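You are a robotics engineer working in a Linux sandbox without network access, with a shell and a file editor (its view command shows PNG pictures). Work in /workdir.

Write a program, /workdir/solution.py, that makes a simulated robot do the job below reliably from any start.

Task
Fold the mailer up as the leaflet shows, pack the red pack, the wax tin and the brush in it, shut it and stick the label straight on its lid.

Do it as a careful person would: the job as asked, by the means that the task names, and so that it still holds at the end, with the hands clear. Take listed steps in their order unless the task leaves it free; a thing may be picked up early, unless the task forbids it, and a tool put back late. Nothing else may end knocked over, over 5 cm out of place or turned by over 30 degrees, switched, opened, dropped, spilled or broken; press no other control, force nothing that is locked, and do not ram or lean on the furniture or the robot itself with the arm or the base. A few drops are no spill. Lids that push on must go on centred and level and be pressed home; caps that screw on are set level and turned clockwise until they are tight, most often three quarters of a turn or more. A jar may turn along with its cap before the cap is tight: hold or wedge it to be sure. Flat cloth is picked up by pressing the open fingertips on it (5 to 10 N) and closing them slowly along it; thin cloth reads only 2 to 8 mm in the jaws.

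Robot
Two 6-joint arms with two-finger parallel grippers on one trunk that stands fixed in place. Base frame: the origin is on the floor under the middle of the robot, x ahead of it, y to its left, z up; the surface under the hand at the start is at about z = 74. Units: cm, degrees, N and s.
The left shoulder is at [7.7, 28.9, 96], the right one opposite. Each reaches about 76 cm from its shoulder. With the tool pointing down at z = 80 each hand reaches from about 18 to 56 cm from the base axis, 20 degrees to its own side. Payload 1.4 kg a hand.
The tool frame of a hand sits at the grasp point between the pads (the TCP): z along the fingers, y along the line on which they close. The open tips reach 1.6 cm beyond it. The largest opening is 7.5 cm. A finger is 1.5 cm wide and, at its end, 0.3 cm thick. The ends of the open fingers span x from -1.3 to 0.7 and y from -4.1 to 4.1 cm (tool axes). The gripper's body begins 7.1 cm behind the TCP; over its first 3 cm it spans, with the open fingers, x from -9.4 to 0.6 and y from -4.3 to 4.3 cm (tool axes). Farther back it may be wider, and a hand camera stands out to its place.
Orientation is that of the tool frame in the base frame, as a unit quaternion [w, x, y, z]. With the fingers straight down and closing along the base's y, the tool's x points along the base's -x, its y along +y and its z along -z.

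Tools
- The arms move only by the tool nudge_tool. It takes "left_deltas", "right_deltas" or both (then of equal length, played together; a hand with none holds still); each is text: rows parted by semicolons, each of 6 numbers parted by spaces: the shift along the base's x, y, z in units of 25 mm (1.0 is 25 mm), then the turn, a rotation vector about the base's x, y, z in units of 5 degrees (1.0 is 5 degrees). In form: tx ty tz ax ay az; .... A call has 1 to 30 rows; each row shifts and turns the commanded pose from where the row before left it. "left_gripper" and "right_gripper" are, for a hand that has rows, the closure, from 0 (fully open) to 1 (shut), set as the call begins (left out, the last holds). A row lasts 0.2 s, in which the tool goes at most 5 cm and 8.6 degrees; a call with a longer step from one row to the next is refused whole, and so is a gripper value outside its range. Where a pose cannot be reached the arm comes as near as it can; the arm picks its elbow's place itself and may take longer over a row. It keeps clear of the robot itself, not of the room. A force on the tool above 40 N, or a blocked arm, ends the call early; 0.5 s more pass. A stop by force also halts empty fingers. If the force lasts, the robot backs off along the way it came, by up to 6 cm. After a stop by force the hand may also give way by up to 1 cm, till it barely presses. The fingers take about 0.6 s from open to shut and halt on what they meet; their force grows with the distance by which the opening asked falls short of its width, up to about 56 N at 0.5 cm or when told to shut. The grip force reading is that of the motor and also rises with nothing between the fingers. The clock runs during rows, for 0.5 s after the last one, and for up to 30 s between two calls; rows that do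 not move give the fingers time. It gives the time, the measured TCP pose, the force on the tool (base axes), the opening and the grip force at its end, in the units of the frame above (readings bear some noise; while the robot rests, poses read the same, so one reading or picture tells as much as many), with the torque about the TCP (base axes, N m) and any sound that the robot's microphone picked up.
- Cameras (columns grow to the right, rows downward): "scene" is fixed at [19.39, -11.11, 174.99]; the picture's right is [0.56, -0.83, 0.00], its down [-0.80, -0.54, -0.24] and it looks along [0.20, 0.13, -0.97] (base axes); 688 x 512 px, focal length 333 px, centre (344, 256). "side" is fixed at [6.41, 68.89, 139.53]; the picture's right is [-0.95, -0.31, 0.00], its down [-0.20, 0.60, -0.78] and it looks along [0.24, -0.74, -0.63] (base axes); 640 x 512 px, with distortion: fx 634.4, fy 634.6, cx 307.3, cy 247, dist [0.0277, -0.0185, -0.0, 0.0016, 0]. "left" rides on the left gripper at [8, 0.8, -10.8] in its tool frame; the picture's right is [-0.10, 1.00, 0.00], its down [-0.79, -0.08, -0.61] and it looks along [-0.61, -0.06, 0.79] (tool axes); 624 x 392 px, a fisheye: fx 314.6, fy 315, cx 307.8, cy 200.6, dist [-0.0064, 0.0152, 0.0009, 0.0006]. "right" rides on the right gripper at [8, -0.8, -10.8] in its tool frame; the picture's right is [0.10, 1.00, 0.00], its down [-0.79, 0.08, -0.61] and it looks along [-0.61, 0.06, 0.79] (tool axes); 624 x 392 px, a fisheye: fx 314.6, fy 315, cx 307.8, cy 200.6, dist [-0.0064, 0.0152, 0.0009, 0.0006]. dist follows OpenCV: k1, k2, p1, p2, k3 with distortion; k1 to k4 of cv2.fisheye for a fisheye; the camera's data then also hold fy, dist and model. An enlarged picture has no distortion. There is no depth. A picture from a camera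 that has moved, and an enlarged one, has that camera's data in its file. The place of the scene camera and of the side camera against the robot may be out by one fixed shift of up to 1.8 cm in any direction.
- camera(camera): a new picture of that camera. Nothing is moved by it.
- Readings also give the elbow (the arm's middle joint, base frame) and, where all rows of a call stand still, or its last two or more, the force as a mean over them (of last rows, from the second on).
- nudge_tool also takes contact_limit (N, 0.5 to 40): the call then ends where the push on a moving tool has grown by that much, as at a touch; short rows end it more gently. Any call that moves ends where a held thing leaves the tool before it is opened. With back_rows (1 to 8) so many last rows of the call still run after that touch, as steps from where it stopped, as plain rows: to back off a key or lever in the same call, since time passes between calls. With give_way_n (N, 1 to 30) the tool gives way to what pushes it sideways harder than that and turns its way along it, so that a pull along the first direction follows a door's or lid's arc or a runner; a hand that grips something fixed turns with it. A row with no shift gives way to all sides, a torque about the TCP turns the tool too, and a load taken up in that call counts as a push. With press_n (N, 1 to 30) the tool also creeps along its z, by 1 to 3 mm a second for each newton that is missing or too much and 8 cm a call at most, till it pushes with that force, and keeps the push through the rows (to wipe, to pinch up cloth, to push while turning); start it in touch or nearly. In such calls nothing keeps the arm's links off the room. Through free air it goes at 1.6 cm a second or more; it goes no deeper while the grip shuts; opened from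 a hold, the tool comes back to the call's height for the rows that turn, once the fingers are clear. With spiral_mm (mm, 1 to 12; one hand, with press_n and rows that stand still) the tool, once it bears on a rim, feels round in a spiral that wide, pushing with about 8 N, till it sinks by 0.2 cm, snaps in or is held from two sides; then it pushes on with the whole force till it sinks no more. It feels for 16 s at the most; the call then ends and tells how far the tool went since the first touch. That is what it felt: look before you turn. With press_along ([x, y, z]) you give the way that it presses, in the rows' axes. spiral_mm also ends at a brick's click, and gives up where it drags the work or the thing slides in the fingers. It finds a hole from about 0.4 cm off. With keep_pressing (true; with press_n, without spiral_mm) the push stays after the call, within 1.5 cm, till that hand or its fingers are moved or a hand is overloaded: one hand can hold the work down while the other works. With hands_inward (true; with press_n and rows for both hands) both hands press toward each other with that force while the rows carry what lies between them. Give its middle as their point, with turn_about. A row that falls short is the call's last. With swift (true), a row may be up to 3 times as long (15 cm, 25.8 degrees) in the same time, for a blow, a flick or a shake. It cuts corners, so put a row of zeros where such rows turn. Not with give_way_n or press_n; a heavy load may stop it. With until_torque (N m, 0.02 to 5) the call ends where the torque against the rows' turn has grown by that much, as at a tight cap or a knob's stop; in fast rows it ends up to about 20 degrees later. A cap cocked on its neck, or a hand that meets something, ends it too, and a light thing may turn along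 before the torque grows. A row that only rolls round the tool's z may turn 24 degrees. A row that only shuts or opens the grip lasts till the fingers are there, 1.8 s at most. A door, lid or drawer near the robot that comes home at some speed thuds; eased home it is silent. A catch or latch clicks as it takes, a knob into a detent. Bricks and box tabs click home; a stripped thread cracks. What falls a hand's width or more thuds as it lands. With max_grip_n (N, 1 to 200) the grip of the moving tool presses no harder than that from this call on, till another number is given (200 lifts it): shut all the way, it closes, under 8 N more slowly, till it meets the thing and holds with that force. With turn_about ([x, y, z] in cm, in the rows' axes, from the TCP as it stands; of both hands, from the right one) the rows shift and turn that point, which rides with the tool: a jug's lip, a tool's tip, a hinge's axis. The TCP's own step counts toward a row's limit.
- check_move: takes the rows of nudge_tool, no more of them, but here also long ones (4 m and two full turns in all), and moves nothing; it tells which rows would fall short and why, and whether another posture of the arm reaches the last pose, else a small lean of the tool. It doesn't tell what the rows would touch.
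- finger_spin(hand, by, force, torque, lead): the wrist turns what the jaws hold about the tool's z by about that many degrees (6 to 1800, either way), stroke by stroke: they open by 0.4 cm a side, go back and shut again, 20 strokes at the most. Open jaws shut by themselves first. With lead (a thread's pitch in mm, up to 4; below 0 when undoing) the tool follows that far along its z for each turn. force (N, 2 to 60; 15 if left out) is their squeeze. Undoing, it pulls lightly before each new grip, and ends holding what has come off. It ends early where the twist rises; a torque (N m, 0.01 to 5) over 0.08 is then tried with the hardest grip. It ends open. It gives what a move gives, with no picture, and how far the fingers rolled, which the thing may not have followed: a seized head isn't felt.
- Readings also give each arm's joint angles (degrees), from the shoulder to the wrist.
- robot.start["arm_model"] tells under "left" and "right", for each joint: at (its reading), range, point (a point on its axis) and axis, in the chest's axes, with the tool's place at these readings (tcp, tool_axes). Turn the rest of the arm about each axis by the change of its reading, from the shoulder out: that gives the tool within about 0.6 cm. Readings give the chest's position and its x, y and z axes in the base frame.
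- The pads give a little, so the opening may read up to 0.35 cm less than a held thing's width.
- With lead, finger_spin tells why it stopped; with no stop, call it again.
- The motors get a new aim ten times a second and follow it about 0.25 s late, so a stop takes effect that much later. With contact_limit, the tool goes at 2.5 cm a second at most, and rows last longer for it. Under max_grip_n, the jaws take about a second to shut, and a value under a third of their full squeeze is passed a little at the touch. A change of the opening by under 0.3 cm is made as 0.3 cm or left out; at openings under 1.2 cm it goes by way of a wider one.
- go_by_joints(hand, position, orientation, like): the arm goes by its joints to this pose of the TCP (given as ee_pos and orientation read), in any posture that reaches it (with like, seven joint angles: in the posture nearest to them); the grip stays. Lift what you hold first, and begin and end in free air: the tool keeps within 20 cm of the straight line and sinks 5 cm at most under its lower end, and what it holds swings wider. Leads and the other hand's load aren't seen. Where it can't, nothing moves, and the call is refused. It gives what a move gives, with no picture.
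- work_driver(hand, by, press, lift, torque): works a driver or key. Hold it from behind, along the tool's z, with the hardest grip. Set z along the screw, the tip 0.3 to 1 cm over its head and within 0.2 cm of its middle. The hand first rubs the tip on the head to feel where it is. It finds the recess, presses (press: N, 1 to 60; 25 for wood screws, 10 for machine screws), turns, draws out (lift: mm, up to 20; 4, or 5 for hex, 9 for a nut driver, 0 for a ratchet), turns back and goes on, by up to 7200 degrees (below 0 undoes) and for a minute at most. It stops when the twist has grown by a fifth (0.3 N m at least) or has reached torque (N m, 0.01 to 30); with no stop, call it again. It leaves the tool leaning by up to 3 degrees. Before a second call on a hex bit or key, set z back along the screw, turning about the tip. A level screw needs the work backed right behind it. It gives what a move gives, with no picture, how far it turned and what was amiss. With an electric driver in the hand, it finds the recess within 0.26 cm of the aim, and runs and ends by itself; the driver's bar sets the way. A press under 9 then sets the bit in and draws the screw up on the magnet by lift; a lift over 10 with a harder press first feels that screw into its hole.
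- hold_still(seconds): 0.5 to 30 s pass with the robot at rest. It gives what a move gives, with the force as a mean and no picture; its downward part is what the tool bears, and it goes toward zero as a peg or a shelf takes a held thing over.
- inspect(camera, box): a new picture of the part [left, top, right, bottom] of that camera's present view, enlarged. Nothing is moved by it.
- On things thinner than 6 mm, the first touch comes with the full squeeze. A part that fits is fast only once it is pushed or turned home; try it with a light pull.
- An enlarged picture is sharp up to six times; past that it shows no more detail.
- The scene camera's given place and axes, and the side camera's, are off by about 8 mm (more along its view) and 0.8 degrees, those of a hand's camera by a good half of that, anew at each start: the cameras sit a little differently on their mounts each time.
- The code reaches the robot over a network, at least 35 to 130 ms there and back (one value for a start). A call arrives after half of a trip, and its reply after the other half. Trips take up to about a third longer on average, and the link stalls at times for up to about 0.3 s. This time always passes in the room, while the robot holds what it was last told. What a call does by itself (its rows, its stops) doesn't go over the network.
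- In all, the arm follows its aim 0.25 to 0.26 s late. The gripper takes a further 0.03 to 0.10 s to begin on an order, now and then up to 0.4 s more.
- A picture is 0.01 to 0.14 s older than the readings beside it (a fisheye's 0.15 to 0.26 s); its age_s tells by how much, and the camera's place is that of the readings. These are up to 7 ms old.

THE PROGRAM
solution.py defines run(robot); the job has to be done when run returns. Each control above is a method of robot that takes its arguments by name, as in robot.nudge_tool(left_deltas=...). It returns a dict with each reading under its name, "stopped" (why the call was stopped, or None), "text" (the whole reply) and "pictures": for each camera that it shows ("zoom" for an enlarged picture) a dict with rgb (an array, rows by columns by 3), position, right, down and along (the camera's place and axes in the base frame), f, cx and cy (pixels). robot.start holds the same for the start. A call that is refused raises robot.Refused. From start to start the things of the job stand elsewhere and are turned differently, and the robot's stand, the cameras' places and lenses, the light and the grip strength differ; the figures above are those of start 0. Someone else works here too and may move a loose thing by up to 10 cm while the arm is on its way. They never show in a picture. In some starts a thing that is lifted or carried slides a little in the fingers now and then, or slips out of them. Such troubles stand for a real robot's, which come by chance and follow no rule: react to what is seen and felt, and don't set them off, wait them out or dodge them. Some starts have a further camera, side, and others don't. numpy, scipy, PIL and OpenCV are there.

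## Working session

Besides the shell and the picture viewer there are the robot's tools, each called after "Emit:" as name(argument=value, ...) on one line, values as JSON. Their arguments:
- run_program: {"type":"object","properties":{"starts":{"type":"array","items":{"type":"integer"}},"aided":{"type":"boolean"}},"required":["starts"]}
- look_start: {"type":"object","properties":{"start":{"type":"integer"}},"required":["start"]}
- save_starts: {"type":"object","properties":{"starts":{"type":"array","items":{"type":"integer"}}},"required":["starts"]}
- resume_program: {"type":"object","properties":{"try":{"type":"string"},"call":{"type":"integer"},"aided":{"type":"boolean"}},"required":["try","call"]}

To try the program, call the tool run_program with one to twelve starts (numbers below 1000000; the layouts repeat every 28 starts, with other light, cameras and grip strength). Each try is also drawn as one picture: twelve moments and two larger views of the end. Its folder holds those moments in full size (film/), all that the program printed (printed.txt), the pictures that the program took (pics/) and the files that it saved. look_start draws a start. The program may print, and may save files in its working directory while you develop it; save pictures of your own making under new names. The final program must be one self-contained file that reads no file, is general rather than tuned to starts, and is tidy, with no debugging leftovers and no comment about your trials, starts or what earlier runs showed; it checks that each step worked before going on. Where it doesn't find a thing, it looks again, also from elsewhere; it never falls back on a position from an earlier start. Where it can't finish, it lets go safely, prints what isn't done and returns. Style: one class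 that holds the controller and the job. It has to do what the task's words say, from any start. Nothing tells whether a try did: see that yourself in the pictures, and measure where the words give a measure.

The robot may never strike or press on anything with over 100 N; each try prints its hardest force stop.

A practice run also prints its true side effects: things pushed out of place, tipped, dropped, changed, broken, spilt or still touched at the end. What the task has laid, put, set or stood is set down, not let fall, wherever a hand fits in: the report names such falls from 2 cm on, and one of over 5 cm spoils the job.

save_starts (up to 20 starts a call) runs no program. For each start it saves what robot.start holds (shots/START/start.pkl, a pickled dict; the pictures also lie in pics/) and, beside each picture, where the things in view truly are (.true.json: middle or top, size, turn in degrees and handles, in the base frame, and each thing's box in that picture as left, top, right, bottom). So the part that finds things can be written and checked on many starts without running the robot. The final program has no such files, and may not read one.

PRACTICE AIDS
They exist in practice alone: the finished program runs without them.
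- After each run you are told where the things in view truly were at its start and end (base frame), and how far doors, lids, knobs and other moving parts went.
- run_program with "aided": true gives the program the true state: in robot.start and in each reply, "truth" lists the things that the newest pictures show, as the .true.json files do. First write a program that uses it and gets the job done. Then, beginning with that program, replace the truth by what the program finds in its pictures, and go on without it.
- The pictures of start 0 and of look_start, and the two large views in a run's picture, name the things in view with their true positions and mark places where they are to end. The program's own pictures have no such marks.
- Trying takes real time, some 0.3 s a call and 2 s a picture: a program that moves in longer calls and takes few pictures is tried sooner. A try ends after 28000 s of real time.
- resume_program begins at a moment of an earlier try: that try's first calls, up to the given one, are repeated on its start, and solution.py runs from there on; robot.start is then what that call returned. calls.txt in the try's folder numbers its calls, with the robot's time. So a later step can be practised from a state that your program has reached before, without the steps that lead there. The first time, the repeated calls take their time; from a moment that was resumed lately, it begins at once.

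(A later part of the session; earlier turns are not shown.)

```bash
cd /workdir/src; cat fold.py
```

```text
    # Moves on the mailer, all in its own frame

    def insist(self, what, step, done, tries=4):
        """Repeat a step till its check holds."""
        for _ in range(tries):
            if done():
                return
            try:
                step()
            except Trouble:
                self.withdraw()
                self.look()
        if not done():
            raise Trouble(what)

    def let_go(self, arm, width=3.5, back=0.0, up=0.0):
        self.go(arm, self.where(arm), rest=0)
        self.jaws(arm, width)
        self.go(arm, pose(up * UP) @ self.aimed(arm) @ pose(-back * UP))

    def withdraw(self):
        for move in (lambda arm: self.let_go(arm, max(3.0, arm.width + 1), 2, 4), self.stand_by):
            for arm in self.arms.values():
                try:
                    move(arm)
                except Trouble:
                    self.take(self.robot.nudge_tool(**{arm.name + "_deltas": ";".join(["0 %.1f 0.6 0 0 0" % (0.2 * arm.side)] * 3)}))
                    arm.command, arm.aim = read_pose(self.reply, arm.name), arm.angles.copy()

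    def stand_by(self, arm):
        """Put a hand beside the mailer, where its camera overlooks it."""
        self.travel(arm, pose((max(self.box[0, 3], 34), self.box[1, 3] + 20 * arm.side, TABLE + 19), lean(arm, 80, 15)), 7.5, max_grip_n=200)

    def slide(self, place):
        """Slide the blank to a place, under the fingertips of both hands."""
        flat = ((0.5, 14.5), (9, 12.5), (18, 12)) if self.folds["left back ear"] < 20 else ((0.5, 14.5),)
        points = {name: min((vec(u, arm.side * v, 0.4) for u, v in flat), key=lambda point: abs(carry(self.box, point)[0] - 34))
                  for name, arm in self.arms.items()}

        def spots(height=0):
            return {name: self.at(points[name] + height * UP, lean(arm, 60, 22, 8), (0.3, 0, 1.55)) for name, arm in self.arms.items()}

        for name, goal in spots(2.5).items():
            self.travel(self.arms[name], goal, 0, max_grip_n=200)
        press = dict.fromkeys(HANDS, -6 * UP)
        self.move(spots(), 3, press)
        start = place_of(self.box)
        for stage in np.linspace(start, place, int(np.abs(place - start) @ vec(0.2, 0.2, 0.05)) + 2)[1:]:
            self.box = on_table(*stage)
            self.urge(spots(), 6, (1, 1, 0), 2)
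        self.urge(spots(), 6, (1, 1, 0), 2)
        self.move({name: pose(0.6 * UP) @ self.where(arm) for name, arm in self.arms.items()}, 3, rest=0)
        self.move(spots(9))
        self.look()

    def nip(self, arm, name, along, rotation):
        """Lift a flat flap off the table: pinch it between its hinge and its edge, and tip the hand inward."""
        panel = PANELS[name]
        width, inward = min(7.5, panel.length + 1.6), -np.sign(rotation[:, 1] @ panel.out)
        inner, outer = vec(0.5, inward * width / 2, 1.6), vec(0.5, -inward * width / 2, 1.6)

        def spot(z, tilt, tip):
            return self.at(beside(panel, along, panel.length / 2 + 0.1 - inward * tip[1], z), turn(-panel.axis * tilt) @ rotation, tip)

        def touch(z, tilt, tip):
            self.go(arm, spot(z, tilt, tip), 3, 6)
            return carry(self.where(arm), tip)[2] - TABLE

        self.travel(arm, spot(3, 7, outer), width, max_grip_n=200)
        self.go(arm, spot(0.8, 7, outer), within=0.25)
        table, card = touch(-0.2, 7, outer), touch(0.1, -1, inner)
        self.go(arm, spot(card - 0.1, np.degrees((card - table) / panel.length) + next(self.nip_tilts), inner), 3, 18)
        self.jaws(arm, panel.length - 1.5, 8)
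        pivot = carry(self.aimed(arm), (0.5, inward * arm.width / 2, 1.6))
        self.go(arm, [about(pivot, self.box[:3, :3] @ panel.axis * tilt) @ self.aimed(arm) for tilt in np.linspace(6, 39, 6)], press=18, rest=0)
        self.log('nip', name, table, card, arm.width)
        self.jaws(arm, 7.5)
        self.rise(arm, 2)
        self.go(arm, spot(8, 0, outer))

    def sweep_ear(self, arm):
        """With the blank held down, get a fingertip under a raised back ear and lay it right over."""
        name, other = arm.name + " back ear", self.other(arm)
        panel = PANELS[name]

        def spot(x, z, roll):
            return self.at(beside(panel, (8.5, 0), x, z + 0.3 + roll / 250), lean(arm, 0, 25, roll))

        rising = [(panel.length - 0.7, 0.5)] + [panel.length * cos_sin(angle) - (0.8, 0.5) for angle in (20, 35, 50, 65, 78)]
        rising = rising[min(3, int(max(0, self.folds[name] - 20) / 15)):]
        laying = [spot(*(3.65 * cos_sin(angle) + (0, 0.5)), 5) for angle in np.linspace(110, 174, 5)]
        self.travel(arm, spot(rising[0][0] + 1.9, 4, 30), 0, max_grip_n=200)
        self.travel(other, self.at((2.5, other.side * 8, 2), lean(other, 50, 26, 8)), 0, max_grip_n=200)
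        self.go(other, pose(-1.5 * UP) @ self.aimed(other), 3, 16)
        self.go(arm, spot(rising[0][0] + 1.9, rising[0][1] - 0.1, 30), within=0.2)
        self.go(arm, [spot(*point, 30) for point in rising] + [spot(-0.6, 3.65, 18)] + laying, 5)
        self.go(arm, laying[-1], press=2 + 5 * (self.folds[name] > 60), rest=3)
        self.go(arm, laying[::-1] + [spot(2.5, 4, 5), spot(3, 9, 5)])
        self.rise(other, 9)

    def fold_back_ear(self, arm):
        name = arm.name + " back ear"

        def step():
            if self.folds[name] < 6:
                self.stand_by(self.other(arm))
                self.nip(arm, name, (8, 0), lean(arm, 0, 10))
            else:
                self.sweep_ear(arm)
            self.look(name)

        self.insist("the %s is not folded" % name, step, lambda: self.folds[name] > 82, 8)

    def reach_of(self, arm, spot, tilts):
        """The last of the tilts at which the arm still reaches `spot(tilt)` with some to spare."""
        angles, last = arm.aim, tilts[0]
        for tilt in tilts:
            angles, miss = solve(arm, spot(tilt + 3), angles)
            if miss > 0.1 or angles[2] > max(152, arm.aim[2]) or clearance(arm.side, spot(tilt), 1, CHEST) < 2:
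                break
            last = tilt
        return last

    def lever_front(self, arm):
        """With one fingertip on the base, lever the front wall up with the other."""
        reach, height = 6.25 * cos_sin(self.folds["front wall"])

        def spot(z, tilt, width=7.5):
            return self.at((1.15 - reach, arm.side * 6.5, z), turn((0, tilt, 0)) @ lean(arm, 90, 25), (0.5, arm.side * width / 2, 1.6))

        self.travel(arm, spot(height + 1.5, 0), 7.5, max_grip_n=200, within=0.25)
        self.go(arm, spot(0.8, 0), 6, rest=0)
        self.go(arm, spot(0.1, 0), 3, 14)
        top = self.reach_of(arm, lambda tilt: spot(0.1, tilt, 3), range(20, 45, 3))
        self.jaws(arm, 6.3, 8)
        for tilt in np.linspace(0, top, 6)[1:]:
            self.go(arm, spot(0.1, tilt, arm.width - 0.7), press=14, grip=arm.width - 1.5, rest=0)
        self.log('lever', top, arm.width)
        self.go(arm, spot(0.5, top, arm.width))
        self.go(arm, spot(0.8, top, 5), grip=max(5, arm.width + 0.5), max_grip_n=200)
        self.go(arm, [spot(3, top / 2), spot(9, 0)], grip=7.5)

    def front_spot(self, arm, v, z, tilt, u=0.0):
        return self.box @ about(PANELS["front wall"].point, (0, tilt, 0)) @ inverse(self.box) @ self.at((u - 5.65, arm.side * v, z), lean(arm, 90, 35))

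    def crease_front(self, arm):
        """Take the front wall by its faces and bend it well past upright, so that it springs back less far."""
        tilt = max(self.folds["front wall"] - 90, -35) / 2
        self.travel(arm, self.front_spot(arm, 5, 8.5, tilt, -1), 6.5, max_grip_n=200, within=0.25)
        self.go(arm, self.front_spot(arm, 5, 4, tilt, -1))
        self.go(arm, self.front_spot(arm, 5, 4, tilt), grip=2)
        self.jaws(arm, 0, 25)
        self.held(arm, 0.1, 0.7)
        top = self.reach_of(arm, lambda tilt: self.front_spot(arm, 5, 4, tilt), range(20, 57, 2))
        path = [self.front_spot(arm, 5, 4, angle) for angle in np.linspace(-5, top, 7)]
        self.go(arm, path, 5, 3)
        self.take(self.robot.hold_still(seconds=8))
        self.log('crease', top, arm.width)
        self.go(arm, path[::-1], 8)
        self.let_go(arm, 4, up=6)

    def held(self, arm, least, most):
        self.log('held', arm.name, arm.width)
        if not least < arm.width < most:
            raise Trouble("the %s hand does not hold what it should" % arm.name)

    def fold_front_wall(self):
        arm = self.right if self.box[1, 3] > -3 else self.left

        def step():
            self.stand_by(self.other(arm))
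            if self.folds["front wall"] < 6:
                self.nip(arm, "front wall", (0, arm.side * 6.5), lean(arm, 90, 18))
            elif self.folds["front wall"] < 52:
                self.lever_front(arm)
            else:
                self.crease_front(arm)
            self.look("front wall")

        self.insist("the front wall is not folded", step, lambda: self.folds["front wall"] > 76, 14)

    def fold_front_ear(self, arm):
        """While the other hand holds the front wall, wrap its ear around with one finger and pinch the fold."""
        name, other = arm.name + " front ear", self.other(arm)

        def spot(u, v, z=2.6):
            return self.at((u, arm.side * v, z), lean(arm, 90, 40), (-1, arm.side * 2.3, 1.55))

        def step():
            self.travel(arm, spot(-8.5, 11.8, 10), 4.6, max_grip_n=200)
            self.travel(other, self.front_spot(other, 4, 9, -12), 4, max_grip_n=200, within=0.25)
            self.go(other, self.front_spot(other, 4, 3.2, -12))
            self.jaws(other, 0, 30)
            self.held(other, 0.1, 0.7)
            self.go(other, self.aimed(other), press=3)
            self.go(arm, spot(-8.5, 11.8), within=0.3)
            self.go(arm, [spot(-5, 11.8), spot(-3.2, 11.2), spot(-2.7, 9.5), spot(-3, 7.8), spot(-3.3, 6.9)], 5)
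            self.jaws(arm, 0, 20)
            self.log('ear', arm.width)
            self.jaws(arm, 4.6)
            self.go(arm, [spot(-2.9, 9), spot(-2.9, 11.2), spot(-2.9, 11.2, 10)], 8)
            self.let_go(other, up=8)
            self.look("front wall", name)

        self.insist("the %s is not folded" % name, step, lambda: self.folds[name] > 82)

    def ear_spot(self, arm, wall, ear, level):
        """The pose of a hand on a back ear at these angles; it points straight down where the wall stands at `level`."""
        name = arm.name + " back ear"
        upright = panel_frame(name, {"back wall": level, name: 90})
        grasp = inverse(self.box @ upright) @ self.at(carry(upright, (8.4, arm.side * 11.9, 0.15)), lean(arm))
        return self.box @ panel_frame(name, {"back wall": wall, name: ear}) @ grasp

    def take_ear(self, arm, pitch):
        """Take a back ear as a handle, at this pitch or the least that can be reached; gives the `level` of the hold."""
        for level in self.folds["back wall"] - pitch - np.arange(0, 40, 3):
            spot = self.ear_spot(arm, self.folds["back wall"], np.clip(self.folds[arm.name + " back ear"], 80, 94), level)
            if self.postures(arm, pose(4 * UP) @ spot, 0.1) is not None:
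                break
        self.travel(arm, pose(4 * UP) @ spot, 4, max_grip_n=200, within=0.25)
        self.go(arm, spot, 6)
        self.jaws(arm, 0)
        self.log('level', level)
        self.held(arm, 0.1, 0.7)
        return level

    def turn_back(self, arm, angle, level):
        self.go(arm, [self.ear_spot(arm, stage, 88, level) for stage in np.linspace(self.folds["back wall"], angle, 8)[1:]], 4, 4)
        self.folds["back wall"] = angle - 2

    def wall_spot(self, arm, u, z, pitch):
        return self.at((u, arm.side * 9.4, z), lean(arm, 0, pitch))

    def square_up(self, arm):
        """Stand the back wall up, and end with this hand pinching the two ears on its side together."""
        other = self.other(arm)
        self.stand_by(arm)
        self.turn_back(other, 93, self.take_ear(other, self.folds["back wall"] - 45))
        self.look("back wall")
        self.travel(arm, self.wall_spot(arm, -1.5, 9, 38), 3.5, max_grip_n=200, within=0.25)
        self.go(arm, self.wall_spot(arm, 0.5, 2.4, 38), 6, within=0.2)
        self.jaws(arm, 0, 8)
        self.held(arm, 0.1, 0.7)
        self.go(arm, self.wall_spot(arm, 0.5, 1.1, 38), 1, 10, rest=4)
        self.jaws(arm, 0)
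        self.let_go(other, 3.5, 5, 2)
        self.stand_by(other)
        self.look("back wall", "front wall")

    def roll_side(self, arm):
        """While the other hand holds the far side, roll this side over its ears and press its tabs into the base."""
        other = self.other(arm)
        hold = self.aimed(other)

        def spot(v, z, roll, width=0.0, pitch=30, u=0.0):
            return self.at((u, arm.side * v, z), lean(arm, 0, pitch, roll), (0.3, arm.side * width / 2, 1.55))

        def jaw(v, z, roll, width=5.0):
            return spot(v, z, roll, max(width, 1), 16, -2.3)

        self.travel(arm, spot(24.5, 4, 42, pitch=10), 0, max_grip_n=200)
        self.go(arm, spot(24.5, 1.2, 42, pitch=10), within=0.25)
        self.go(other, self.box @ about(vec(0, other.side * 10, 0), (9 * arm.side, 0, 0)) @ inverse(self.box) @ hold, 3)
        self.peek('tilted')
        self.go(arm, [spot(20.5, 1.4, 42, pitch=10), spot(20.3, 3.5, 42, pitch=10)], 5)
        self.go(other, hold, press=8)
        self.go(arm, [spot(18, 7.3, 42, pitch=12), spot(14.5, 9.9, 38, pitch=25), spot(10, 11.6, 35), spot(7, 10.8, 25), spot(5, 8.5, 18)], 5)
        self.peek('pushed')
        for v, z in ((4.4, 6.6), (4.4, 5.3), (4.9, 4.2), (5.6, 3.3)):
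            self.urge({arm.name: spot(v, z, 18)})
        self.peek('curled')
        self.go(arm, [spot(4.9, 4.5, 18), spot(5, 8, 18), spot(9, 10.5, 25), spot(17, 10.5, 30, pitch=20)], 6)
        self.go(arm, jaw(21, 7, 35), grip=5)
        self.go(arm, jaw(17, 4, 35), within=0.25)
        self.peek('rest')
        self.go(arm, [jaw(13.5, 4.2, 35), jaw(11.2, 5, 30), jaw(9.9, 4.6, 20)], 5)
        self.peek('over')
        for width, z in ((4.7, 4.2), (3.9, 3.3), (2.9, 2.8), (2, 2.6), (0, 2.6)):
            self.urge({arm.name: jaw(10, z, 0, width)}, grip={arm.name: width}, max_grip_n=14)
        self.peek('clamped')
        for roll in (8, 0):
            self.go(arm, jaw(10, 2.7, roll, 0), 3, grip=0, max_grip_n=25, rest=4)
        self.jaws(arm, 0, 12)
        self.peek('rolled')
        for z in (2.2, 1.7, 1.2):
            self.urge({arm.name: jaw(10, z, 0, 0)}, 24)
        self.peek('pressed')
        self.let_go(arm, 4, up=8)

    def press_ridge(self, arm):
        self.travel(arm, self.at((-0.7, arm.side * 9.3, 9), lean(arm, 90, 8)), 3, max_grip_n=200)
        self.go(arm, pose(-1.5 * UP) @ self.aimed(arm), within=0.2)
        self.go(arm, pose(-0.8 * UP) @ self.aimed(arm), 3, 14)
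        self.rise(arm, 4)

    def take_side(self, arm):
        self.travel(arm, self.wall_spot(arm, -1, 9, 30), 4, max_grip_n=200, within=0.25)
        self.go(arm, self.wall_spot(arm, 0, 2.6, 30), 6)
        self.jaws(arm, 0)
        self.held(arm, 0.5, 1.5)

    def drag(self, arm, place):
        """Move the mailer by the side wall that a hand holds."""
        grasp, stages = inverse(self.box) @ self.aimed(arm), np.linspace(place_of(self.box), place, 5)
        self.box = on_table(*place)
        self.go(arm, [on_table(*stage) @ grasp for stage in stages], 5, 1)
        self.go(arm, self.aimed(arm), press=8)

    def lift_lid(self):
        """Crease the back wall, so that the lid stands off the table and needs less room before the leaflet."""
        arm, other = (self.right, self.left) if self.box[1, 3] > 0 else (self.left, self.right)

        def step():
            if not other.push.any():
                self.stand_by(arm)
                self.travel(other, self.at((0, other.side * 14.5, 3), lean(other, 70, 26, 0)), 0, max_grip_n=200)
                self.go(other, pose(-2.5 * UP) @ self.aimed(other), 3, 5)
            level = self.take_ear(arm, -26)
            top = self.reach_of(arm, lambda angle: self.ear_spot(arm, angle, 88, level), np.linspace(level + 10, min(85, level + 56), 16))
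            self.turn_back(arm, top, level)
            self.peek('top')
            self.turn_back(arm, 0.65 * top, level)
            self.let_go(arm, 3.5, 2, 4)
            self.stand_by(arm)
            self.look("back wall")

        self.insist("the back wall is not creased", step, lambda: self.folds["back wall"] > 34)
        self.rise(other, 9)

    def arrange(self, stage):
        for _ in range(3):
            place = self.make_room(stage)
            if np.allclose(place, place_of(self.box)):
                break
            self.slide(place)

    def fold_up(self):
        self.arrange("back ears")
        for arm in self.arms.values():
            self.fold_back_ear(arm)
        self.lift_lid()
        self.arrange("front")
        self.fold_front_wall()
        self.arrange("front")
        for arm in self.arms.values():
            self.fold_front_ear(arm)
        self.arrange("right side")
        self.square_up(self.left)
        self.roll_side(self.right)
        self.let_go(self.left, 3.5, 3, 5)
        self.look()
        self.press_ridge(self.right)
        self.stand_by(self.left)
        self.look()
        place = self.make_room("left side")
        self.take_side(self.right)
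        self.drag(self.right, place)
        self.look()
        self.roll_side(self.left)
        self.let_go(self.right, 3.5, 3, 5)
        self.stand_by(self.right)
        self.look()
        self.press_ridge(self.left)
        self.stand_by(self.left)
        self.look()
```

```bash
cd /workdir/src; cat see.py plan.py
```

```text
    # Seeing

    def view(self, name, points=None):
        """A new picture of a camera, enlarged around the points if any are given."""
        hidden = [cloud for arm in self.arms.values() for cloud in robot_cover(arm, self.where(arm), arm.name == name)]
        if name in HANDS:
            return make_view(self.robot.camera(camera=name)["pictures"][name], self.camera(self.arms[name]), hidden)
        if points is None:
            picture = self.robot.camera(camera=name)["pictures"][name]
        else:
            whole = self.robot.start["pictures"][name]
            pixels = project(whole, self.scene_error @ camera_pose(whole), points)
            size = vec(*whole["rgb"].shape[1::-1])
            low = np.clip(pixels.min(0) - 0.05 * whole["f"], 0, size - 60)
            high = np.clip(pixels.max(0) + 0.05 * whole["f"], low + 60, size)
            picture = self.robot.inspect(camera=name, box=[int(x) for x in (*low, *high)])["pictures"]["zoom"]
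        return make_view(picture, self.scene_error @ camera_pose(picture), hidden)

    def camera(self, arm):
        return self.where(arm) @ shifted(arm.mount, arm.errors[6:12])

    def search_mailer(self, views, places):
        rims = mailer_rims(self.folds)

        def score(place):
            return mailer_score(views, on_table(*place), rims)

        starts = sorted(places, key=score)[-4:]
        self.box = on_table(*max((climb(score, start, (2, 2, 8)) for start in starts), key=lambda found: found[1])[0])

    def find_blank(self):
        for arm in self.arms.values():
            self.travel(arm, pose((33, 30 * arm.side, 97), lean(arm, 60, 3)), 7.5)
        self.search_mailer([self.view(name) for name in ("scene", *HANDS)],
                           block(np.arange(20, 51, 5), np.arange(-15, 26, 5), np.arange(-40, 41, 20)))

    def calibrate(self):
        """Learn the errors of both arms and their cameras from views of the flat blank."""
        self.find_blank()
        sightings, pictures, rims = [], {name: [] for name in HANDS}, mailer_rims({})
        for arm, poses in ((self.left, STUDY_POSES), (self.right, STUDY_POSES), (self.left, STUDY_POSES[1:3])):
            self.park(self.other(arm))
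            for x, y, z, *angles in poses:
                try:
                    self.travel(arm, pose((max(self.box[0, 3], 31) + x, self.box[1, 3] + arm.side * y, TABLE + z), lean(arm, *angles)))
                except Trouble:
                    continue
                view = self.view(arm.name)
                fit = place_camera(view, carry(self.box, rims), 10 if len(pictures[arm.name]) < 2 else 4)
                if fit.count > 50 and fit.share > 0.8:
                    doubt = 0.1 * np.linalg.inv(fit.weight + 1e-4 * np.eye(6)) + np.diag(np.repeat([0.05, 0.1], 3) ** 2)
                    sightings.append((arm, arm.angles, arm.way, inverse(self.box) @ fit.camera, np.linalg.cholesky(np.linalg.inv(doubt)).T))
                    pictures[arm.name].append(view.picture)
                    if len(pictures[arm.name]) in (1, 2, 3, 6):
                        self.solve_errors(sightings)
            if len(pictures[arm.name]) < 7 or sightings[-1][0] is not arm:
                raise Trouble("the %s camera did not see the mailer well enough" % arm.name)
            arm.tips = find_fingertips(pictures[arm.name], shifted(arm.mount, arm.errors[6:12]))
            misfit = self.solve_errors(sightings)
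        self.log('calibrated', misfit, len(sightings))
        if misfit > 2:
            raise Trouble("the views of the mailer do not agree")
        self.calibrate_scene()
        self.park(self.left)
        self.calibrate_scene()

    def calibrate_scene(self):
        rims = carry(self.box, mailer_rims(self.folds))
        view = self.view("scene", rims[:, 0])
        fit = place_camera(view, rims, 2)
        self.log('scene', fit.count, fit.share, fit.terms)
        if fit.count > 100 and fit.share > 0.8:
            self.scene_error = fit.camera @ inverse(camera_pose(view.picture))
            self.cameras = ("scene", *HANDS)

    def solve_errors(self, sightings):
        loads = [weight_torques(arm, angles) for arm, angles, *_ in sightings]

        def misses(terms):
            box, errors = on_table(*terms[:3]), dict(zip(HANDS, terms[3:].reshape(2, -1)))
            found = [(errors[name] - ERROR_MEAN) / ERROR_SPREAD for name in HANDS]
            mounts = {name: shifted(arm.mount, errors[name][6:12]) for name, arm in self.arms.items()}
            for (arm, angles, way, camera, weight), load in zip(sightings, loads):
                found.append(weight @ difference(true_pose(arm, angles, way, errors[arm.name], load) @ mounts[arm.name], box @ camera))
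            for name, arm in self.arms.items():
                if arm.tips is not None:
                    found.append((project(self.robot.start["pictures"][name], mounts[name], FINGER_ENDS) - arm.tips).ravel())
            return np.concatenate(found)

        best = least_squares(misses, np.r_[place_of(self.box), self.left.errors, self.right.errors], loss="soft_l1", f_scale=2, ftol=1e-3)
        self.box, (self.left.errors, self.right.errors) = on_table(*best.x[:3]), best.x[3:].reshape(2, -1)
        return np.sqrt(np.mean(best.fun ** 2))

    def scan(self, arm):
        views = []
        for x, y, yaw in SURVEY_POSES:
            try:
                self.travel(arm, pose((x, y * arm.side, 95), lean(arm, yaw, 10)), 7.5, max_grip_n=200)
            except Trouble:
                continue
            views.append(self.view(arm.name))
        self.park(arm)
        return views

    def survey(self):
        """Find the label feeder, the leaflet and the things to pack."""
        views = self.scan(self.left) + self.scan(self.right) + [self.view(name) for name in self.cameras[:-2]]
        left = GRID[..., 1] > self.box[1, 3] + 8
        for name in ("label feeder", *ITEMS):
            frame = find_thing(views, name, ~left if name in ITEMS else left & (GRID[..., 0] > 22))
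            if frame is not None:
                self.things[name] = frame
        self.bare = top_view(views, "table", 0) > 0.5
        self.things["leaflet"] = find_leaflet(views, self.box)

    def locate(self, name):
        """Look at an item from close by; if it is not there any more, look for it all over the table."""
        arm = self.right
        for _ in range(4):
            frame = None
            if name in self.things:
                x, y, _ = place_of(self.things[name])
                yaw = np.degrees(np.arctan2(y + 29, x - 7.7)) + np.clip(6 * (40 - x), 0, 70)
                rotation = lean(arm, min(yaw, 90), np.clip(x - 42, 5, 25))
                self.travel(arm, pose(vec(x, y, TABLE + 1) - rotation @ (-0.5, 0, 11), rotation), 7.5, max_grip_n=200)
                frame = find_thing([self.view(arm.name)], name, np.hypot(GRID[..., 0] - x, GRID[..., 1] - y) < 14)
            if frame is not None and np.hypot(*(frame - self.things[name])[:2, 3]) < 2.5:
                self.things[name] = frame
                return
            self.things.pop(name, None)
            if frame is None:
                frame = find_thing(self.scan(arm) + [self.view(camera) for camera in self.cameras[:-2]], name, True)
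            if frame is not None:
                self.things[name] = frame
        raise Trouble("the %s was not found" % name)

    # Making room, and packing

    def mailer_points(self, box):
        return carry(box, np.vstack([carry(panel_frame(name, self.folds), panel_points(name)) for name in PANELS]))

    def stage_poses(self, stage, box):
        for names, u, v, z, *angles in STAGES[stage][1]:
            for arm in map(self.arms.get, names):
                rotation = lean(arm, *angles)
                yield arm, box @ pose(vec(u, arm.side * v, z) - rotation @ TIP, rotation)

    def choose_place(self, stage):
        """The least cost and its place for the mailer at a stage: clear of what must stay, and in easy reach of both arms."""
        fixed = np.vstack([carry(self.things["label feeder"], solid_points("label feeder")), CHEST]
                          + [carry(self.things["leaflet"], solid_points("leaflet") + (0, side, 0)) for side in (-20, 20)])
        tree, card, best = KDTree(fixed), self.mailer_points(np.eye(4))[::3], (np.inf, None)
        places = np.vstack([place_of(self.box), block(np.arange(27, 44), np.arange(-26, 13), np.arange(-20, 31, 10))])
        costs = (places - STAGES[stage][0]) ** 2 @ vec(0.15, 0.04, 0.015)
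        costs[0] -= 2.5
        for index in np.argsort(costs):
            cost, box = costs[index], on_table(*places[index])
            if cost >= best[0]:
                break
            poses = list(self.stage_poses(stage, box))
            if tree.query(carry(box, card), distance_upper_bound=2)[0].min() < 1.5 or any(clearance(arm.side, tool, 2, fixed) < 0.8 for arm, tool in poses):
                continue
            for arm, tool in poses:
                angles = self.postures(arm, tool, 0.15) if cost < best[0] else None
                cost += np.inf if angles is None else 0.04 * max(0, angles[2] - 140) ** 2
            if cost < best[0]:
                best = cost, places[index]
        if best[1] is None:
            raise Trouble("there is no room to work on the %s" % stage)
        self.log('place', stage, best)
        return best

    def make_room(self, stage):
        """Choose the mailer's place for a stage and set aside the items that would be in the way."""
        _, place = self.choose_place(stage)
        swept = [self.mailer_points(on_table(*stop)) for stop in np.linspace(place_of(self.box), place, 6)]
        swept = np.vstack(swept + [hand_corners(arm.side, tool, 4) for arm, tool in self.stage_poses(stage, on_table(*place))])
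        tree = KDTree(swept[swept[:, 2] < TABLE + 4, :2])
        ahead = [name for name in ITEMS if name in self.things and tree.query(carry(self.things[name], SOLIDS[name])[:, :2])[0].min() < 1.8]
        for name in sorted(ahead, key=lambda name: self.things[name][0, 3]):
            self.carry_item(name, lambda: self.spare_places(name, swept))
        return place

    def spare_places(self, name, taken):
        """Free places on the table for an item, the handiest first."""
        taken = np.vstack([taken] + [carry(frame, solid_points(other)) for other, frame in self.things.items() if other != name])
        spots = GRID[::4, ::4][ndimage.minimum_filter(self.bare, 17)[::4, ::4]][:, :2]
        spots = spots[KDTree(taken[:, :2]).query(spots)[0] > 7.5]
        return [on_table(x, y, np.degrees(np.arctan2(y + 29, x - 7.7))) for x, y in sorted(spots, key=lambda spot: np.hypot(*(spot - (53, -36))))[:90]]

    def choose_grasp(self, name, targets, pitches):
        """A hold on an item with which the right arm can take it up and set it on one of the targets."""
        arm, frame = self.right, self.things[name]
        width, obstacles, options = min(7.5, 2 * SOLIDS[name][:, 1].max() + 2.8), self.obstacles(arm, name), []
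        for spin, pitch, roll in block(np.arange(0, 360, 20 if name == "wax tin" else 180), pitches, (0, -8, 8)):
            rotation = lean(arm, 0, pitch, roll)
            grasp = pose((0.95 + abs(roll) / 40) * UP - rotation @ (-0.25, 0, 1.3), rotation)
            tool = frame @ pose(rotation=turn((0, 0, spin))) @ grasp
            angles = self.postures(arm, tool, 0.08)
            if angles is not None and room(arm, angles, width, obstacles) > 0:
                options.append((abs(roll) + abs(pitch - 30) / 5 + abs(angles[5]) / 20 + max(0, angles[2] - 135), tool, grasp))
        for _, tool, grasp in sorted(options, key=lambda option: option[0])[:6]:
            for target in targets:
                if self.postures(arm, target @ grasp, 0.08) is not None:
                    return tool, target, grasp, width
        return None

    def carry_item(self, name, targets, pitches=PITCHES, height=4):
        """Take an item up and set it down on one of `targets()`, by way of a spare place if no one hold suits both."""
        arm = self.right
        for _ in range(6):
            self.locate(name)
            direct = self.choose_grasp(name, targets(), pitches)
            plan = direct or self.choose_grasp(name, self.spare_places(name, self.mailer_points(self.box)), PITCHES)
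            if plan is None:
                break
            tool, target, grasp, width = plan
            try:
                self.travel(arm, pose(3 * UP) @ tool, width, within=0.2)
                self.go(arm, tool, 5)
                self.jaws(arm, 0, 14 if name == "red pack" else 28)
                size = 2 * SOLIDS[name][:, 1].max()
                self.held(arm, size - 0.7, size + 0.35)
                del self.things[name]
                self.rise(arm, 3.5)
                self.travel(arm, pose(height * UP) @ target @ grasp, extra=1.5, within=0.2)
                self.go(arm, pose(1.2 * UP) @ target @ grasp, 6)
                self.go(arm, pose(0.1 * UP) @ target @ grasp, 3)
                self.held(arm, size - 0.7, size + 0.6)
                self.things[name] = target
            except Trouble:
                direct = None
            self.jaws(arm, arm.width + 1)
            self.rise(arm, height)
            if direct:
                return
        raise Trouble("the %s could not be moved" % name)

    def pack(self):
        self.park(self.left)
        for name, v in zip(ITEMS, (5, -0.5, -5.5)):
            self.look("back wall", "lid", "tuck flap")
            self.carry_item(name, lambda: [self.box @ pose((0.3, v, CARD))], (32, 38), 8)
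```

```bash
cd /workdir/src; cat sight.py finish.py harness.py e.py lib.py lg.sh
```

```text
GRID = np.stack(np.meshgrid(np.arange(12, 78, 0.5), np.arange(-52, 66, 0.5), TABLE, indexing="ij"), -1)[:, :, 0]


def sample(image, pixels):
    return ndimage.map_coordinates(image, [pixels[..., 1], pixels[..., 0]], order=1, mode="constant")


def fill(image, pixels, value=1):
    cv2.fillPoly(image, [np.round(np.clip(pixels, -5000, 5000) * 16).astype(np.int32)], value, shift=4)
    return image


def make_view(picture, camera, hidden=()):
    """A picture with its colours measured against the table's, and `card`: 1 on cardboard, -1 off it, 0 where unsure."""
    rgb = cv2.GaussianBlur(picture["rgb"].astype(np.float32), (0, 0), 0.8) + 8
    some = rgb[::4, ::4].reshape(-1, 3)
    plain = some[np.ptp(np.log(some), axis=1) < 0.24]
    plain = plain[plain[:, 1] > max(70, 0.5 * np.percentile(some[:, 0], 95))]
    red, green, blue = np.moveaxis(rgb / (np.median(plain, 0) if len(plain) > 100 else np.percentile(some[:, 0], 95)), 2, 0)
    card = np.clip(np.log(red / blue) / 0.23 - 1, -1, 1)
    sure = (np.abs(np.log(red * blue / green ** 2) + 0.1) < 0.35) & (red > np.where(card > 0, 0.2, 0.55))
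    view = SimpleNamespace(picture=picture, camera=camera, red=red, green=green, blue=blue, maps={},
                           card=(card * sure).astype(np.float32), seen=np.ones(card.shape, np.float32))
    if picture.get("model") == "fisheye":
        view.seen = cv2.circle(0 * view.seen, (int(picture["cx"]), int(picture["cy"])), int(picture["f"]), 1, -1)
    for points in hidden:
        view.seen[solid_mask(view, points) > 0] = 0
    view.card *= np.maximum(view.seen, (card > 0) & (red > 0.45))
    return view


@lru_cache(None)
def panel_rim(name):
    """Points around a panel of the flat blank, each followed by one just outside, one farther along and one above."""
    outline = PANELS[name].outline
    if cv2.contourArea(outline.astype(np.float32), True) < 0:
        outline = outline[::-1]
    rim = []
    for a, b in zip(outline, np.roll(outline, -1, 0)):
        along = np.r_[unit(b - a), 0]
        for point in np.linspace(a, b, int(np.linalg.norm(b - a) / 0.6) + 1, endpoint=False):
            rim.append(np.r_[point, CARD / 2] + CARD / 2 * np.array([0 * UP, np.cross(along, UP), along, UP]))
    return np.array(rim)


def mailer_rims(folds):
    return np.vstack([carry(panel_frame(name, folds), panel_rim(name)) for name in PANELS])


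def mailer_mask(view, pixels):
    mask = np.zeros(view.card.shape, np.uint8)
    for outline in np.split(pixels, np.cumsum([len(panel_rim(name)) for name in PANELS])[:-1]):
        fill(mask, outline)
    return mask


def covered(evidence, mask):
    return cv2.mean(evidence, mask)[0] * cv2.countNonZero(mask)


def pixel_size(view, point):
    return np.linalg.norm(point - view.camera[:3, 3]) / view.picture["f"]


def mailer_score(views, frame, rims):
    """Square centimetres of cardboard, less those of other things, that the mailer would cover in the views."""
    points = carry(frame, rims[:, 0])
    return sum(covered(view.card, mailer_mask(view, project(view.picture, view.camera, points))) * pixel_size(view, frame[:3, 3]) ** 2
               for view in views)


def find_edges(view, camera, rims, reach):
    """For the rim points on the silhouette, how many pixels farther out the cardboard really ends."""
    pixels = project(view.picture, camera, rims)
    out, along, above = np.moveaxis(pixels[:, 1:] - pixels[:, :1], 1, 0)
    normals = unit(along[:, ::-1] * (1, -1))
    normals *= np.sign((normals * out).sum(1))[:, None]
    facing = np.sign(((rims[:, 3] - rims[:, 0]) * (camera[:3, 3] - rims[:, 0])).sum(1))
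    pixels = pixels[:, 0] + above * facing[:, None]
    mask = mailer_mask(view, pixels).astype(np.float32)
    chosen = np.flatnonzero((sample(1 - mask, pixels[:, None] + normals[:, None] * vec(3, 6)[:, None]).min(1) > 0.9)
                            & (sample(mask, pixels - 4 * normals) > 0.9))
    offsets = np.arange(-reach - 4, reach + 4.1, 0.5)
    profiles = sample(view.card, pixels[chosen, None] + normals[chosen, None] * offsets[:, None])
    windows = np.lib.stride_tricks.sliding_window_view(profiles, 17, axis=1)
    strength = np.minimum(windows[..., :4].mean(2), -windows[..., -4:].mean(2)) + 0.25 * (windows[..., 6] - windows[..., 10])
    best = (strength - 0.1 * np.abs(offsets[8:-8]) / reach).argmax(1)
    found = strength.max(1) > 0.6
    windows = windows[np.arange(len(best)), best][found]
    high, low = windows[:, :3].mean(1), windows[:, -3:].mean(1)
    misses = offsets[best[found]] - 0.25 + 0.5 * (windows.sum(1) - 17 * low) / np.maximum(high - low, 0.5)
    telling = (np.abs(profiles[:, [0, -1]]).min(1) > 0.5) | found
    return chosen[found], normals[chosen[found]], misses, telling.sum()


def fit_outline(views, model, spread, reaches=(1.2, 0.8, 0.5, 0.3, 0.25)):
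    """Fit the terms of `model(view, terms)`, which gives a camera pose and rim points, to the cardboard's edges."""
    terms, prior = np.zeros(len(spread)), np.diag(np.asarray(spread, float) ** -2)
    for reach in reaches:
        slopes, misses, telling = [], [], 0
        for view in views:
            camera, rims = model(view, terms)
            size = pixel_size(view, rims[:60, 0].mean(0))
            chosen, normals, miss, count = find_edges(view, camera, rims, max(2, round(reach / size)))
            models = [model(view, terms + step) for step in np.vstack([0 * terms, 0.01 * np.eye(len(terms))])]
            across = np.array([(project(view.picture, camera, rims[chosen, 0]) * normals).sum(1) for camera, rims in models])
            slopes.append((across[1:] - across[0]).T / 0.01 * size)
            misses.append(miss * size)
            telling += count
        slopes, misses, step = np.vstack(slopes), np.concatenate(misses), 0 * terms
        for _ in range(5):
            weighted = slopes.T / (1 + ((misses - slopes @ step) / (reach / 3)) ** 2) / 0.15 ** 2
            step = np.linalg.solve(weighted @ slopes + prior, weighted @ misses - prior @ terms)
        terms = terms + step
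    return SimpleNamespace(terms=terms, weight=weighted @ slopes, count=len(misses), share=len(misses) / max(telling, 1))


def place_camera(view, rims, doubt):
    """Where a camera must be to see the mailer as it does, with its aim in doubt by some degrees."""
    points, outside = rims[::4, 0], rims[::4, 0] + 8 * (rims[::4, 1] - rims[::4, 0])
    free = sample(mailer_mask(view, project(view.picture, view.camera, rims[:, 0])), project(view.picture, view.camera, outside)) == 0
    pairs = np.array([points + 0.6 * (points - outside), points - 0.6 * (points - outside)])[:, free]
    soft = cv2.GaussianBlur(view.card, (0, 0), 3)
    steps = np.linspace(-doubt, doubt, 2 * int(min(doubt + 2, 6)) + 1)
    cameras = [view.camera @ pose(rotation=turn(angles)) for angles in block(steps, steps, steps[::2])]
    start = max(cameras, key=lambda camera: vec(1, -1) @ sample(soft, project(view.picture, camera, pairs)).sum(1))
    fit = fit_outline([view], lambda view, terms: (shifted(start, terms), rims), np.repeat([1.2, doubt / 2], 3), (1.5, 1.2, 0.8, 0.5, 0.3, 0.25))
    fit.camera = shifted(start, fit.terms)
    return fit


def find_fingertips(pictures, mount):
    """Pixels of the two open fingertips, which stay put in all pictures of a hand's camera."""
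    brightness = np.percentile([picture["rgb"][..., 0] for picture in pictures], 70, axis=0)
    tips = []
    for left, top in project(pictures[0], mount, FINGER_ENDS).astype(int) - 20:
        patch = cv2.resize(brightness[top:top + 40, left:left + 40], None, fx=4, fy=4)
        dark = np.argwhere(patch <= (patch[0].mean() + np.percentile(patch, 3)) / 2)
        tips.append((dark[dark[:, 0] < dark[0, 0] + 8].mean(0)[::-1] + 0.5) / 4 - 0.5 + (left, top))
    return np.array(tips)


def climb(score, start, steps, rounds=4):
    """Pattern search for the terms with the highest score."""
    terms, steps = np.array(start, float), np.diag(steps).astype(float)
    best = score(terms)
    while rounds:
        trials = terms + np.vstack([steps, -steps])
        scores = [score(trial) for trial in trials]
        if max(scores) > best:
            terms, best = trials[np.argmax(scores)], max(scores)
        else:
            steps, rounds = steps / 2, rounds - 1
    return terms, best


def evidence(view, name):
    """For each pixel, from -1 to 1, how much it looks like the named thing; 0 where it is hidden."""
    if name not in view.maps:
        redness, warmth = np.log(view.red / view.green), np.log(view.red / view.blue)
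        dark = np.minimum((0.5 - np.maximum(view.red, view.green)) / 0.08, (redness + 0.3) / 0.1)
        likeness = {
            "red pack": lambda: np.minimum((redness - 0.55) / 0.2, (redness - 0.7 * warmth) / 0.1),
            "wax tin": lambda: np.minimum((-redness - 0.28) / 0.12, (warmth - redness) / 0.06),
            "brush": lambda: np.minimum(np.maximum(dark, (redness - 0.3) / 0.05), (0.2 + 0.6 * warmth - redness) / 0.1),
            "label feeder": lambda: np.where(view.green > 1.15, 0, dark + 0.6),
            "label": lambda: np.minimum((view.blue - 0.8) / 0.2, (0.3 - warmth) / 0.2),
            "leaflet": lambda: (warmth - 0.07) / 0.05 * (view.red > 0.5),
            "table": lambda: np.minimum((0.15 - np.abs(warmth) - np.abs(redness)) / 0.05, (view.green - 0.55) / 0.1),
        }[name]()
        view.maps[name] = (np.clip(likeness, -1, 1) * view.seen).astype(np.float32)
    return view.maps[name]


def top_view(views, name, height):
    """The share of the views in which each place of GRID, at this height, looks like the named thing."""
    found, seen = 0, 0.3
    for view in views:
        points = GRID + UP * height
        pixels = project(view.picture, view.camera, points)
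        rays = view.camera[:3, 3] - points
        weight = sample(view.seen, pixels) * unit(rays)[..., 2] ** 2 * (rays @ view.camera[:3, 2] < 0)
        found, seen = found + weight * (sample(evidence(view, name), pixels) + 1) / 2, seen + weight
    return found / seen


def solid_mask(view, points):
    mask = np.zeros(view.card.shape, np.uint8)
    points = points[unit(points - view.camera[:3, 3]) @ view.camera[:3, 2] > 0.25]
    if len(points) < 3:
        return mask
    return fill(mask, cv2.convexHull(project(view.picture, view.camera, points).astype(np.float32))[:, 0])


def fit_solid(views, name, places, floor=0.0):
    """The best of the places for a loose thing, refined, and how much more it looks like the thing there than around."""
    body, label = solid_points(name) + UP * floor, carry(LABEL_SEAT, LABEL)

    def total(place, points, kind=None):
        return sum(covered(evidence(view, kind) if kind else view.seen, solid_mask(view, carry(on_table(*place), points))) for view in views)

    def score(place):
        return total(place, body, name) + (3 * total(place, label, "label") if name == "label feeder" else 0)

    place, best = climb(score, max(places, key=score), (1, 1, 10), 5)
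    wider = body * (1.6, 1.6, 1)
    around = (total(place, wider, name) - total(place, body, name)) / (total(place, wider) - total(place, body) + 1)
    return on_table(*place), ((best - 100) / (total(place, body) + 100) - around) / 2


def find_thing(views, name, allowed, floor=0.0):
    """Where a loose thing stands among the allowed places of GRID, or None."""
    size = SOLIDS[name].max(0)
    found = top_view(views, name, size[2] - 0.3 + floor)
    radius = np.linalg.norm(block(*[np.arange(-9, 9.1, 0.5)] * 2, 0), axis=1).reshape(37, 37)
    inside, ring = radius < size[1], np.abs(radius - 1.2 * size[0] - 1.2) < 0.5
    score = cv2.filter2D(found, -1, inside / inside.sum() - 1.5 * ring / ring.sum()) * allowed
    peaks = np.argwhere((score == ndimage.maximum_filter(score, 13)) & (score > 0.1))
    fits = [fit_solid(views, name, block(*GRID[i, j, :2], np.arange(-90, 90, 20)), floor)
            for i, j in sorted(peaks, key=lambda peak: score[tuple(peak)])[-3:]]
    frame, share = max(fits, key=lambda fit: fit[1], default=(None, 0))
    return frame if share > 0.25 else None


def find_leaflet(views, box):
    """Where the leaflet stands behind the blank."""
    for view in views:
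        evidence(view, "leaflet")[mailer_mask(view, project(view.picture, view.camera, carry(box, mailer_rims({})[:, 0]))) > 0] = -1
    return fit_solid(views, "leaflet", block(box[0, 3] + np.arange(28, 50, 5), np.arange(-24, 25, 8), (-20, 0, 20)))[0]


def robot_cover(arm, tool, own):
    """Clouds of points whose hulls cover what an arm hides, from its own camera or from another."""
    fingers = [part.points for part in hand_parts(arm.side, round(arm.width, 1))[:6]]
    clouds = [carry(tool, (points[:, None] + block((0, 0.4), (-0.25, 0.4), (0, 0.3)) * vec(1, np.sign(points[:, 1].mean()), 1)).reshape(-1, 3))
              for points in fingers]
    clouds.append(carry(tool, block((-9.4, -4, 0.6), np.linspace(-7.5, 7.5, 5), (-9, -5))))
    if not own:
        spikes = unit(block(*[(-1, 0, 1)] * 3))
        clouds += [ball[:3] + spikes * (ball[3] + 1) for ball in np.vstack([arm_balls(arm, arm.angles), hand_balls(tool)[8:]])]
    return clouds + [block((4, 16.7), arm.side * (y + vec(0, 2.5, 5)), (79.2, 86.2)) for y in range(0, 42, 4)]

    def hold_tuck(self, arm):
        def spot(z):
            return self.at((5.65, arm.side * 4.5, z), lean(arm, 90, 35))

        self.travel(arm, spot(25), 5, max_grip_n=200, within=0.25)
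        self.go(arm, spot(19.8))
        self.jaws(arm, 0)
        self.held(arm, 0.1, 0.7)
        self.go(arm, spot(19.6), 3, 7)

    def wing_spot(self, arm, u, v):
        return self.at((u, arm.side * v, 11.8), lean(arm, 90, 60 - 6 * arm.side), (-0.5, -arm.side * 2.7, 1.55))

    def pinch_wing(self, arm):
        """Wrap a wing of the upright lid around with one finger, and pinch it to the lid."""
        self.travel(arm, self.wing_spot(arm, 8.5, 12), 5.4, max_grip_n=200, within=0.3)
        self.go(arm, [self.wing_spot(arm, *point) for point in ((4.5, 12), (2.1, 11.3), (1.5, 9), (2, 7.2), (2.9, 6.3))], 5)
        self.jaws(arm, 0, 40)
        self.held(arm, 0.38, 1.3)

    def leave_wing(self, arm):
        self.jaws(arm, 5.4)
        self.go(arm, [self.wing_spot(arm, 2.5, 8.5), self.wing_spot(arm, 2.5, 12)], 8)

    def crease_tuck(self, arm):
        grasp = inverse(self.box) @ self.aimed(arm)

        def spot(tilt):
            return self.box @ about(vec(5.65, 0, 17.1), (0, -tilt, 0)) @ grasp

        top = self.reach_of(arm, spot, range(20, 66, 3))
        self.go(arm, [spot(tilt) for tilt in np.linspace(0, top, 8)], 6)
        self.peek('bent %d' % top)
        self.go(arm, [spot(tilt) for tilt in np.linspace(top, top / 2, 4)], 8)
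        self.let_go(arm, 3, 5)

    def shut_lid(self):
        """Lead the lid down with its tuck flap bent under, so that the flap enters behind the front wall."""
        arm, other, rotation = self.left, self.right, lean(self.left, 90, 32)

        def flap(lid, tuck=116):
            return panel_frame("tuck flap", {"back wall": 90, "lid": lid, "tuck flap": tuck})

        def spot(lid, tuck=116):
            return self.at(carry(flap(lid, tuck), (25.9, 0.5, 0)), turn((0, -0.6 * max(0, lid - 33), 0)) @ rotation, (0.3, -2, 1.55))

        def backstop(u):
            return self.at((u, -1, 4), lean(other, 90, 35), (0.3, 4.05, 1.55))

        self.travel(arm, spot(0, 5), 4, within=0.3)
        self.guide(arm, [spot(0, tuck) for tuck in (40, 60, 78, 98)])
        self.peek('e98')
        self.let_go(other, 5.4, 7)
        self.guide(arm, [spot(lid) for lid in (0, 13, 20, 28, 35)])
        self.peek('t35')
        self.folds.update({"lid": 33, "tuck flap": 110, "left lid wing": 92, "right lid wing": 92})
        self.travel(other, backstop(8.5), 7.5, within=0.3)
        self.go(other, backstop(6.5), 4)
        for lid in (42, 49, 55, 61, 66, 71):
            self.go(arm, spot(lid), 3, flap(lid)[:3, :3] @ vec(1.2, 0, 5))
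            self.peek('t%d' % lid)
        self.go(arm, pose((-0.5, 0, -1)) @ self.where(arm), 3, 4)
        self.go(arm, self.at((-0.5, 0.5, 7.2), rotation, (0.3, 2.75, 1.55)), 3, 5, 5.5)
        self.rise(arm, 5)
        self.folds.update({"lid": 80, "tuck flap": 95})


import pickle, glob, time, traceback
np.set_printoptions(precision=2,suppress=True,linewidth=200)
TM={}
class Dev(MailerJob):
    def __init__(s,robot,resume=None):
        MailerJob.__init__(s,robot); s.n=0; s.truth={}; s.fresh={}; s.told={}; s.tbox=None; s.start0=None
        class W:
            start=robot.start
            def __getattr__(w,k):
                f=getattr(robot,k)
                if k=='Refused': return f
                def g(**a):
                    s.n+=1; t=time.time(); r=f(**a); TM[k]=round(TM.get(k,0)+time.time()-t,1); s.note(r)
                    for l in r['text'].split('\n'):
                        if 'heard' in l: s.log('SOUND',l[:80])
                    return r
                return g
        s.robot=W(); s.note(robot.start)
        if resume:
            d=glob.glob('/workdir/runs/%s*'%resume[0])[0]
            s.__dict__.update(pickle.load(open(d+'/state%d.pkl'%resume[1],'rb'))); s.left,s.right=s.arms.values(); s.take(robot.start)
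            W.start=pickle.load(open(d+'/start.pkl','rb'))
        pickle.dump(dict(W.start),open('start.pkl','wb'))
    def save(s):
        pickle.dump({k:v for k,v in s.__dict__.items() if k not in('robot','reply')},open('state%d.pkl'%s.n,'wb'))
    def log(s,*a):
        with open('log.txt','a') as f: print(s.n,*a,file=f)
    def note(s,r):
        F={t['name']:t for t in r.get('truth') or []}; s.fresh.update(F); s.truth.update(F)
        if 'mailer' in F: s.tbox=on_table(*F['mailer']['centre'][:2],F['mailer']['yaw']+90)
        elif all('mailer %s wall top'%h in F for h in HANDS):
            a,c=[np.array(F['mailer %s wall top'%h]['centre']) for h in HANDS]; d=a-c
            if min(a[2],c[2])>80: s.tbox=on_table(*(a+c)[:2]/2,np.degrees(np.arctan2(-d[0],d[1])))
    def view(s,name,*a,**k):
        v=MailerJob.view(s,name,*a,**k)
        with open('views.pkl','ab') as f: pickle.dump(dict(n=s.n,name=name,picture={**v.picture,'rgb':cv2.imencode('.jpg',v.picture['rgb'][...,::-1],[1,95,cv2.IMWRITE_JPEG_SAMPLING_FACTOR,0x111111])[1]},camera=v.camera,seen=np.packbits(v.seen>0),box=s.box,folds=dict(s.folds),things=dict(s.things),tbox=s.tbox,truth=s.truth,fresh=s.fresh,asked=getattr(s,'asked',None),G=getattr(s,'G',None)),f)
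        return v
    def ts(s):
        F={n[7:]:t['now'] for n,t in s.truth.items() if 'now' in t}; m=s.fresh.get('mailer',{})
        return '%s t%s '%(place_of(s.G@s.tbox).round(1),m.get('tilt','?'))+' '.join(''.join(w[0] for w in n.split()).upper()+'=%.0f'%a for n,a in sorted(F.items()) if abs(a-s.told.get(n,0))>1.9 and not s.told.update({n:a}))
    def peek(s,tag):
        if not s.PEEK: return
        s.fresh={}
        for c in HANDS: s.view(c)
        s.log(tag,s.left.width,s.right.width,s.ts()); s.save()
    PEEK=True
    def look(s,*names):
        s.fresh={}; s.asked=names
        for c in s.cameras: s.view(c,s.mailer_points(s.box))
        s.box=s.G@s.tbox; s.folds.update({n[7:]:t['now'] for n,t in s.fresh.items() if 'now' in t}); s.log('look',s.ts()); s.asked=None; s.save()
    def calibrate(s):
        MailerJob.calibrate(s); s.G=s.box@inverse(s.tbox) if s.tbox is not None else None
    def send(s,orders,*a,**k):
        try: return MailerJob.send(s,orders,*a,**k)
        except Trouble as e: s.log('STOP',s.left.angles[2].round(),s.right.angles[2].round(),[f.name for f in traceback.extract_stack()[-7:-2]]); raise
def _init(e,*a):
    Exception.__init__(e,*a)
    with open('log.txt','a') as f: print('  Trouble',str(e)[:100],traceback.extract_stack()[-3].name,file=f)
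Trouble.__init__=_init
def run(robot):
    try: go(robot)
    except Exception as e: print('FAILED',repr(e)[:200],[(f.name,f.lineno) for f in traceback.extract_tb(e.__traceback__)[1:]])
    print(TM,round(time.process_time()))
def go(robot):
    s=Dev(robot); t=time.time()
    s.calibrate(); s.save(); s.survey(); s.save()
    for n,f in s.things.items():
        T=s.truth.get(n); s.log(n,place_of(f),T and place_of(inverse(s.G@on_table(*T['centre'][:2],T['yaw']+90))@f))
    s.fold_up(); s.save(); print(s.n,time.time()-t)
import pickle,sys,time,glob
for f in('geo','model','sight','const'): exec(open(f'/workdir/src/{f}.py').read())
sys.path.append('/workdir/dev'); from u import mont
np.set_printoptions(precision=2,suppress=True,linewidth=200)
def rundir(r): 
    a=str(r).split('_'); return sorted(glob.glob('/workdir/runs/%s_start%s'%('*' if a[0]=='l' else '%03d'%int(a[0]),a[1] if a[1:] else '*')))[-1]
def recs(r):
    f=open(rundir(r)+'/views.pkl','rb'); o=[]
    while f.peek(1): o.append(pickle.load(f))
    return o
def mk(d):
    p=dict(d['picture']); p['rgb']=cv2.imdecode(p['rgb'],1)[...,::-1].copy(); v=make_view(p,d['camera'])
    v.seen*=np.unpackbits(d['seen'])[:v.card.size].reshape(v.card.shape); v.card*=np.maximum(v.seen,(v.card>0)&(v.red>.45)); v.d=d; return v
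def draw(v,box=None,folds=None,ev=False):
    d=v.d; im=v.picture['rgb'].copy() if ev is False else np.repeat((np.clip(v.card if ev is True else ev,-1,1)*127+128).astype(np.uint8)[...,None],3,2)
    box=d['box'] if box is None else box
    if box is not None:
        for q in project(v.picture,v.camera,carry(box,mailer_rims(d['folds'] if folds is None else folds)[:,0])): cv2.circle(im,tuple(np.clip(q,-9,999).round().astype(int)),1,(255,0,255))
    cv2.putText(im,'%d %s'%(d['n'],d['name']),(5,25),0,.9,(255,255,0),2); return im
def show(ims,n=3,k=.7): mont(ims,'/workdir/tmp/a.png',n,k)
#!/bin/bash
# lg.sh run_start from to
d=$(ls -d /workdir/runs/$(printf %03d $((10#${1%_*})))_start${1#*_}); echo "## $1"
awk -v a=${2:-0} -v b=${3:-99999} '{if ($1 ~ /^[0-9]+$/) n=$1} n>=a && n<=b' $d/log.txt | sed -E 's/(\.[0-9]{2})[0-9]+/\1/g; s/np.float64|array//g; s/ +/ /g; s/\[ /[/g; s/ \]/]/g; s/ t0 / /; s/look //; s/'"'"'//g' | tr '\n' '|' ; echo
```

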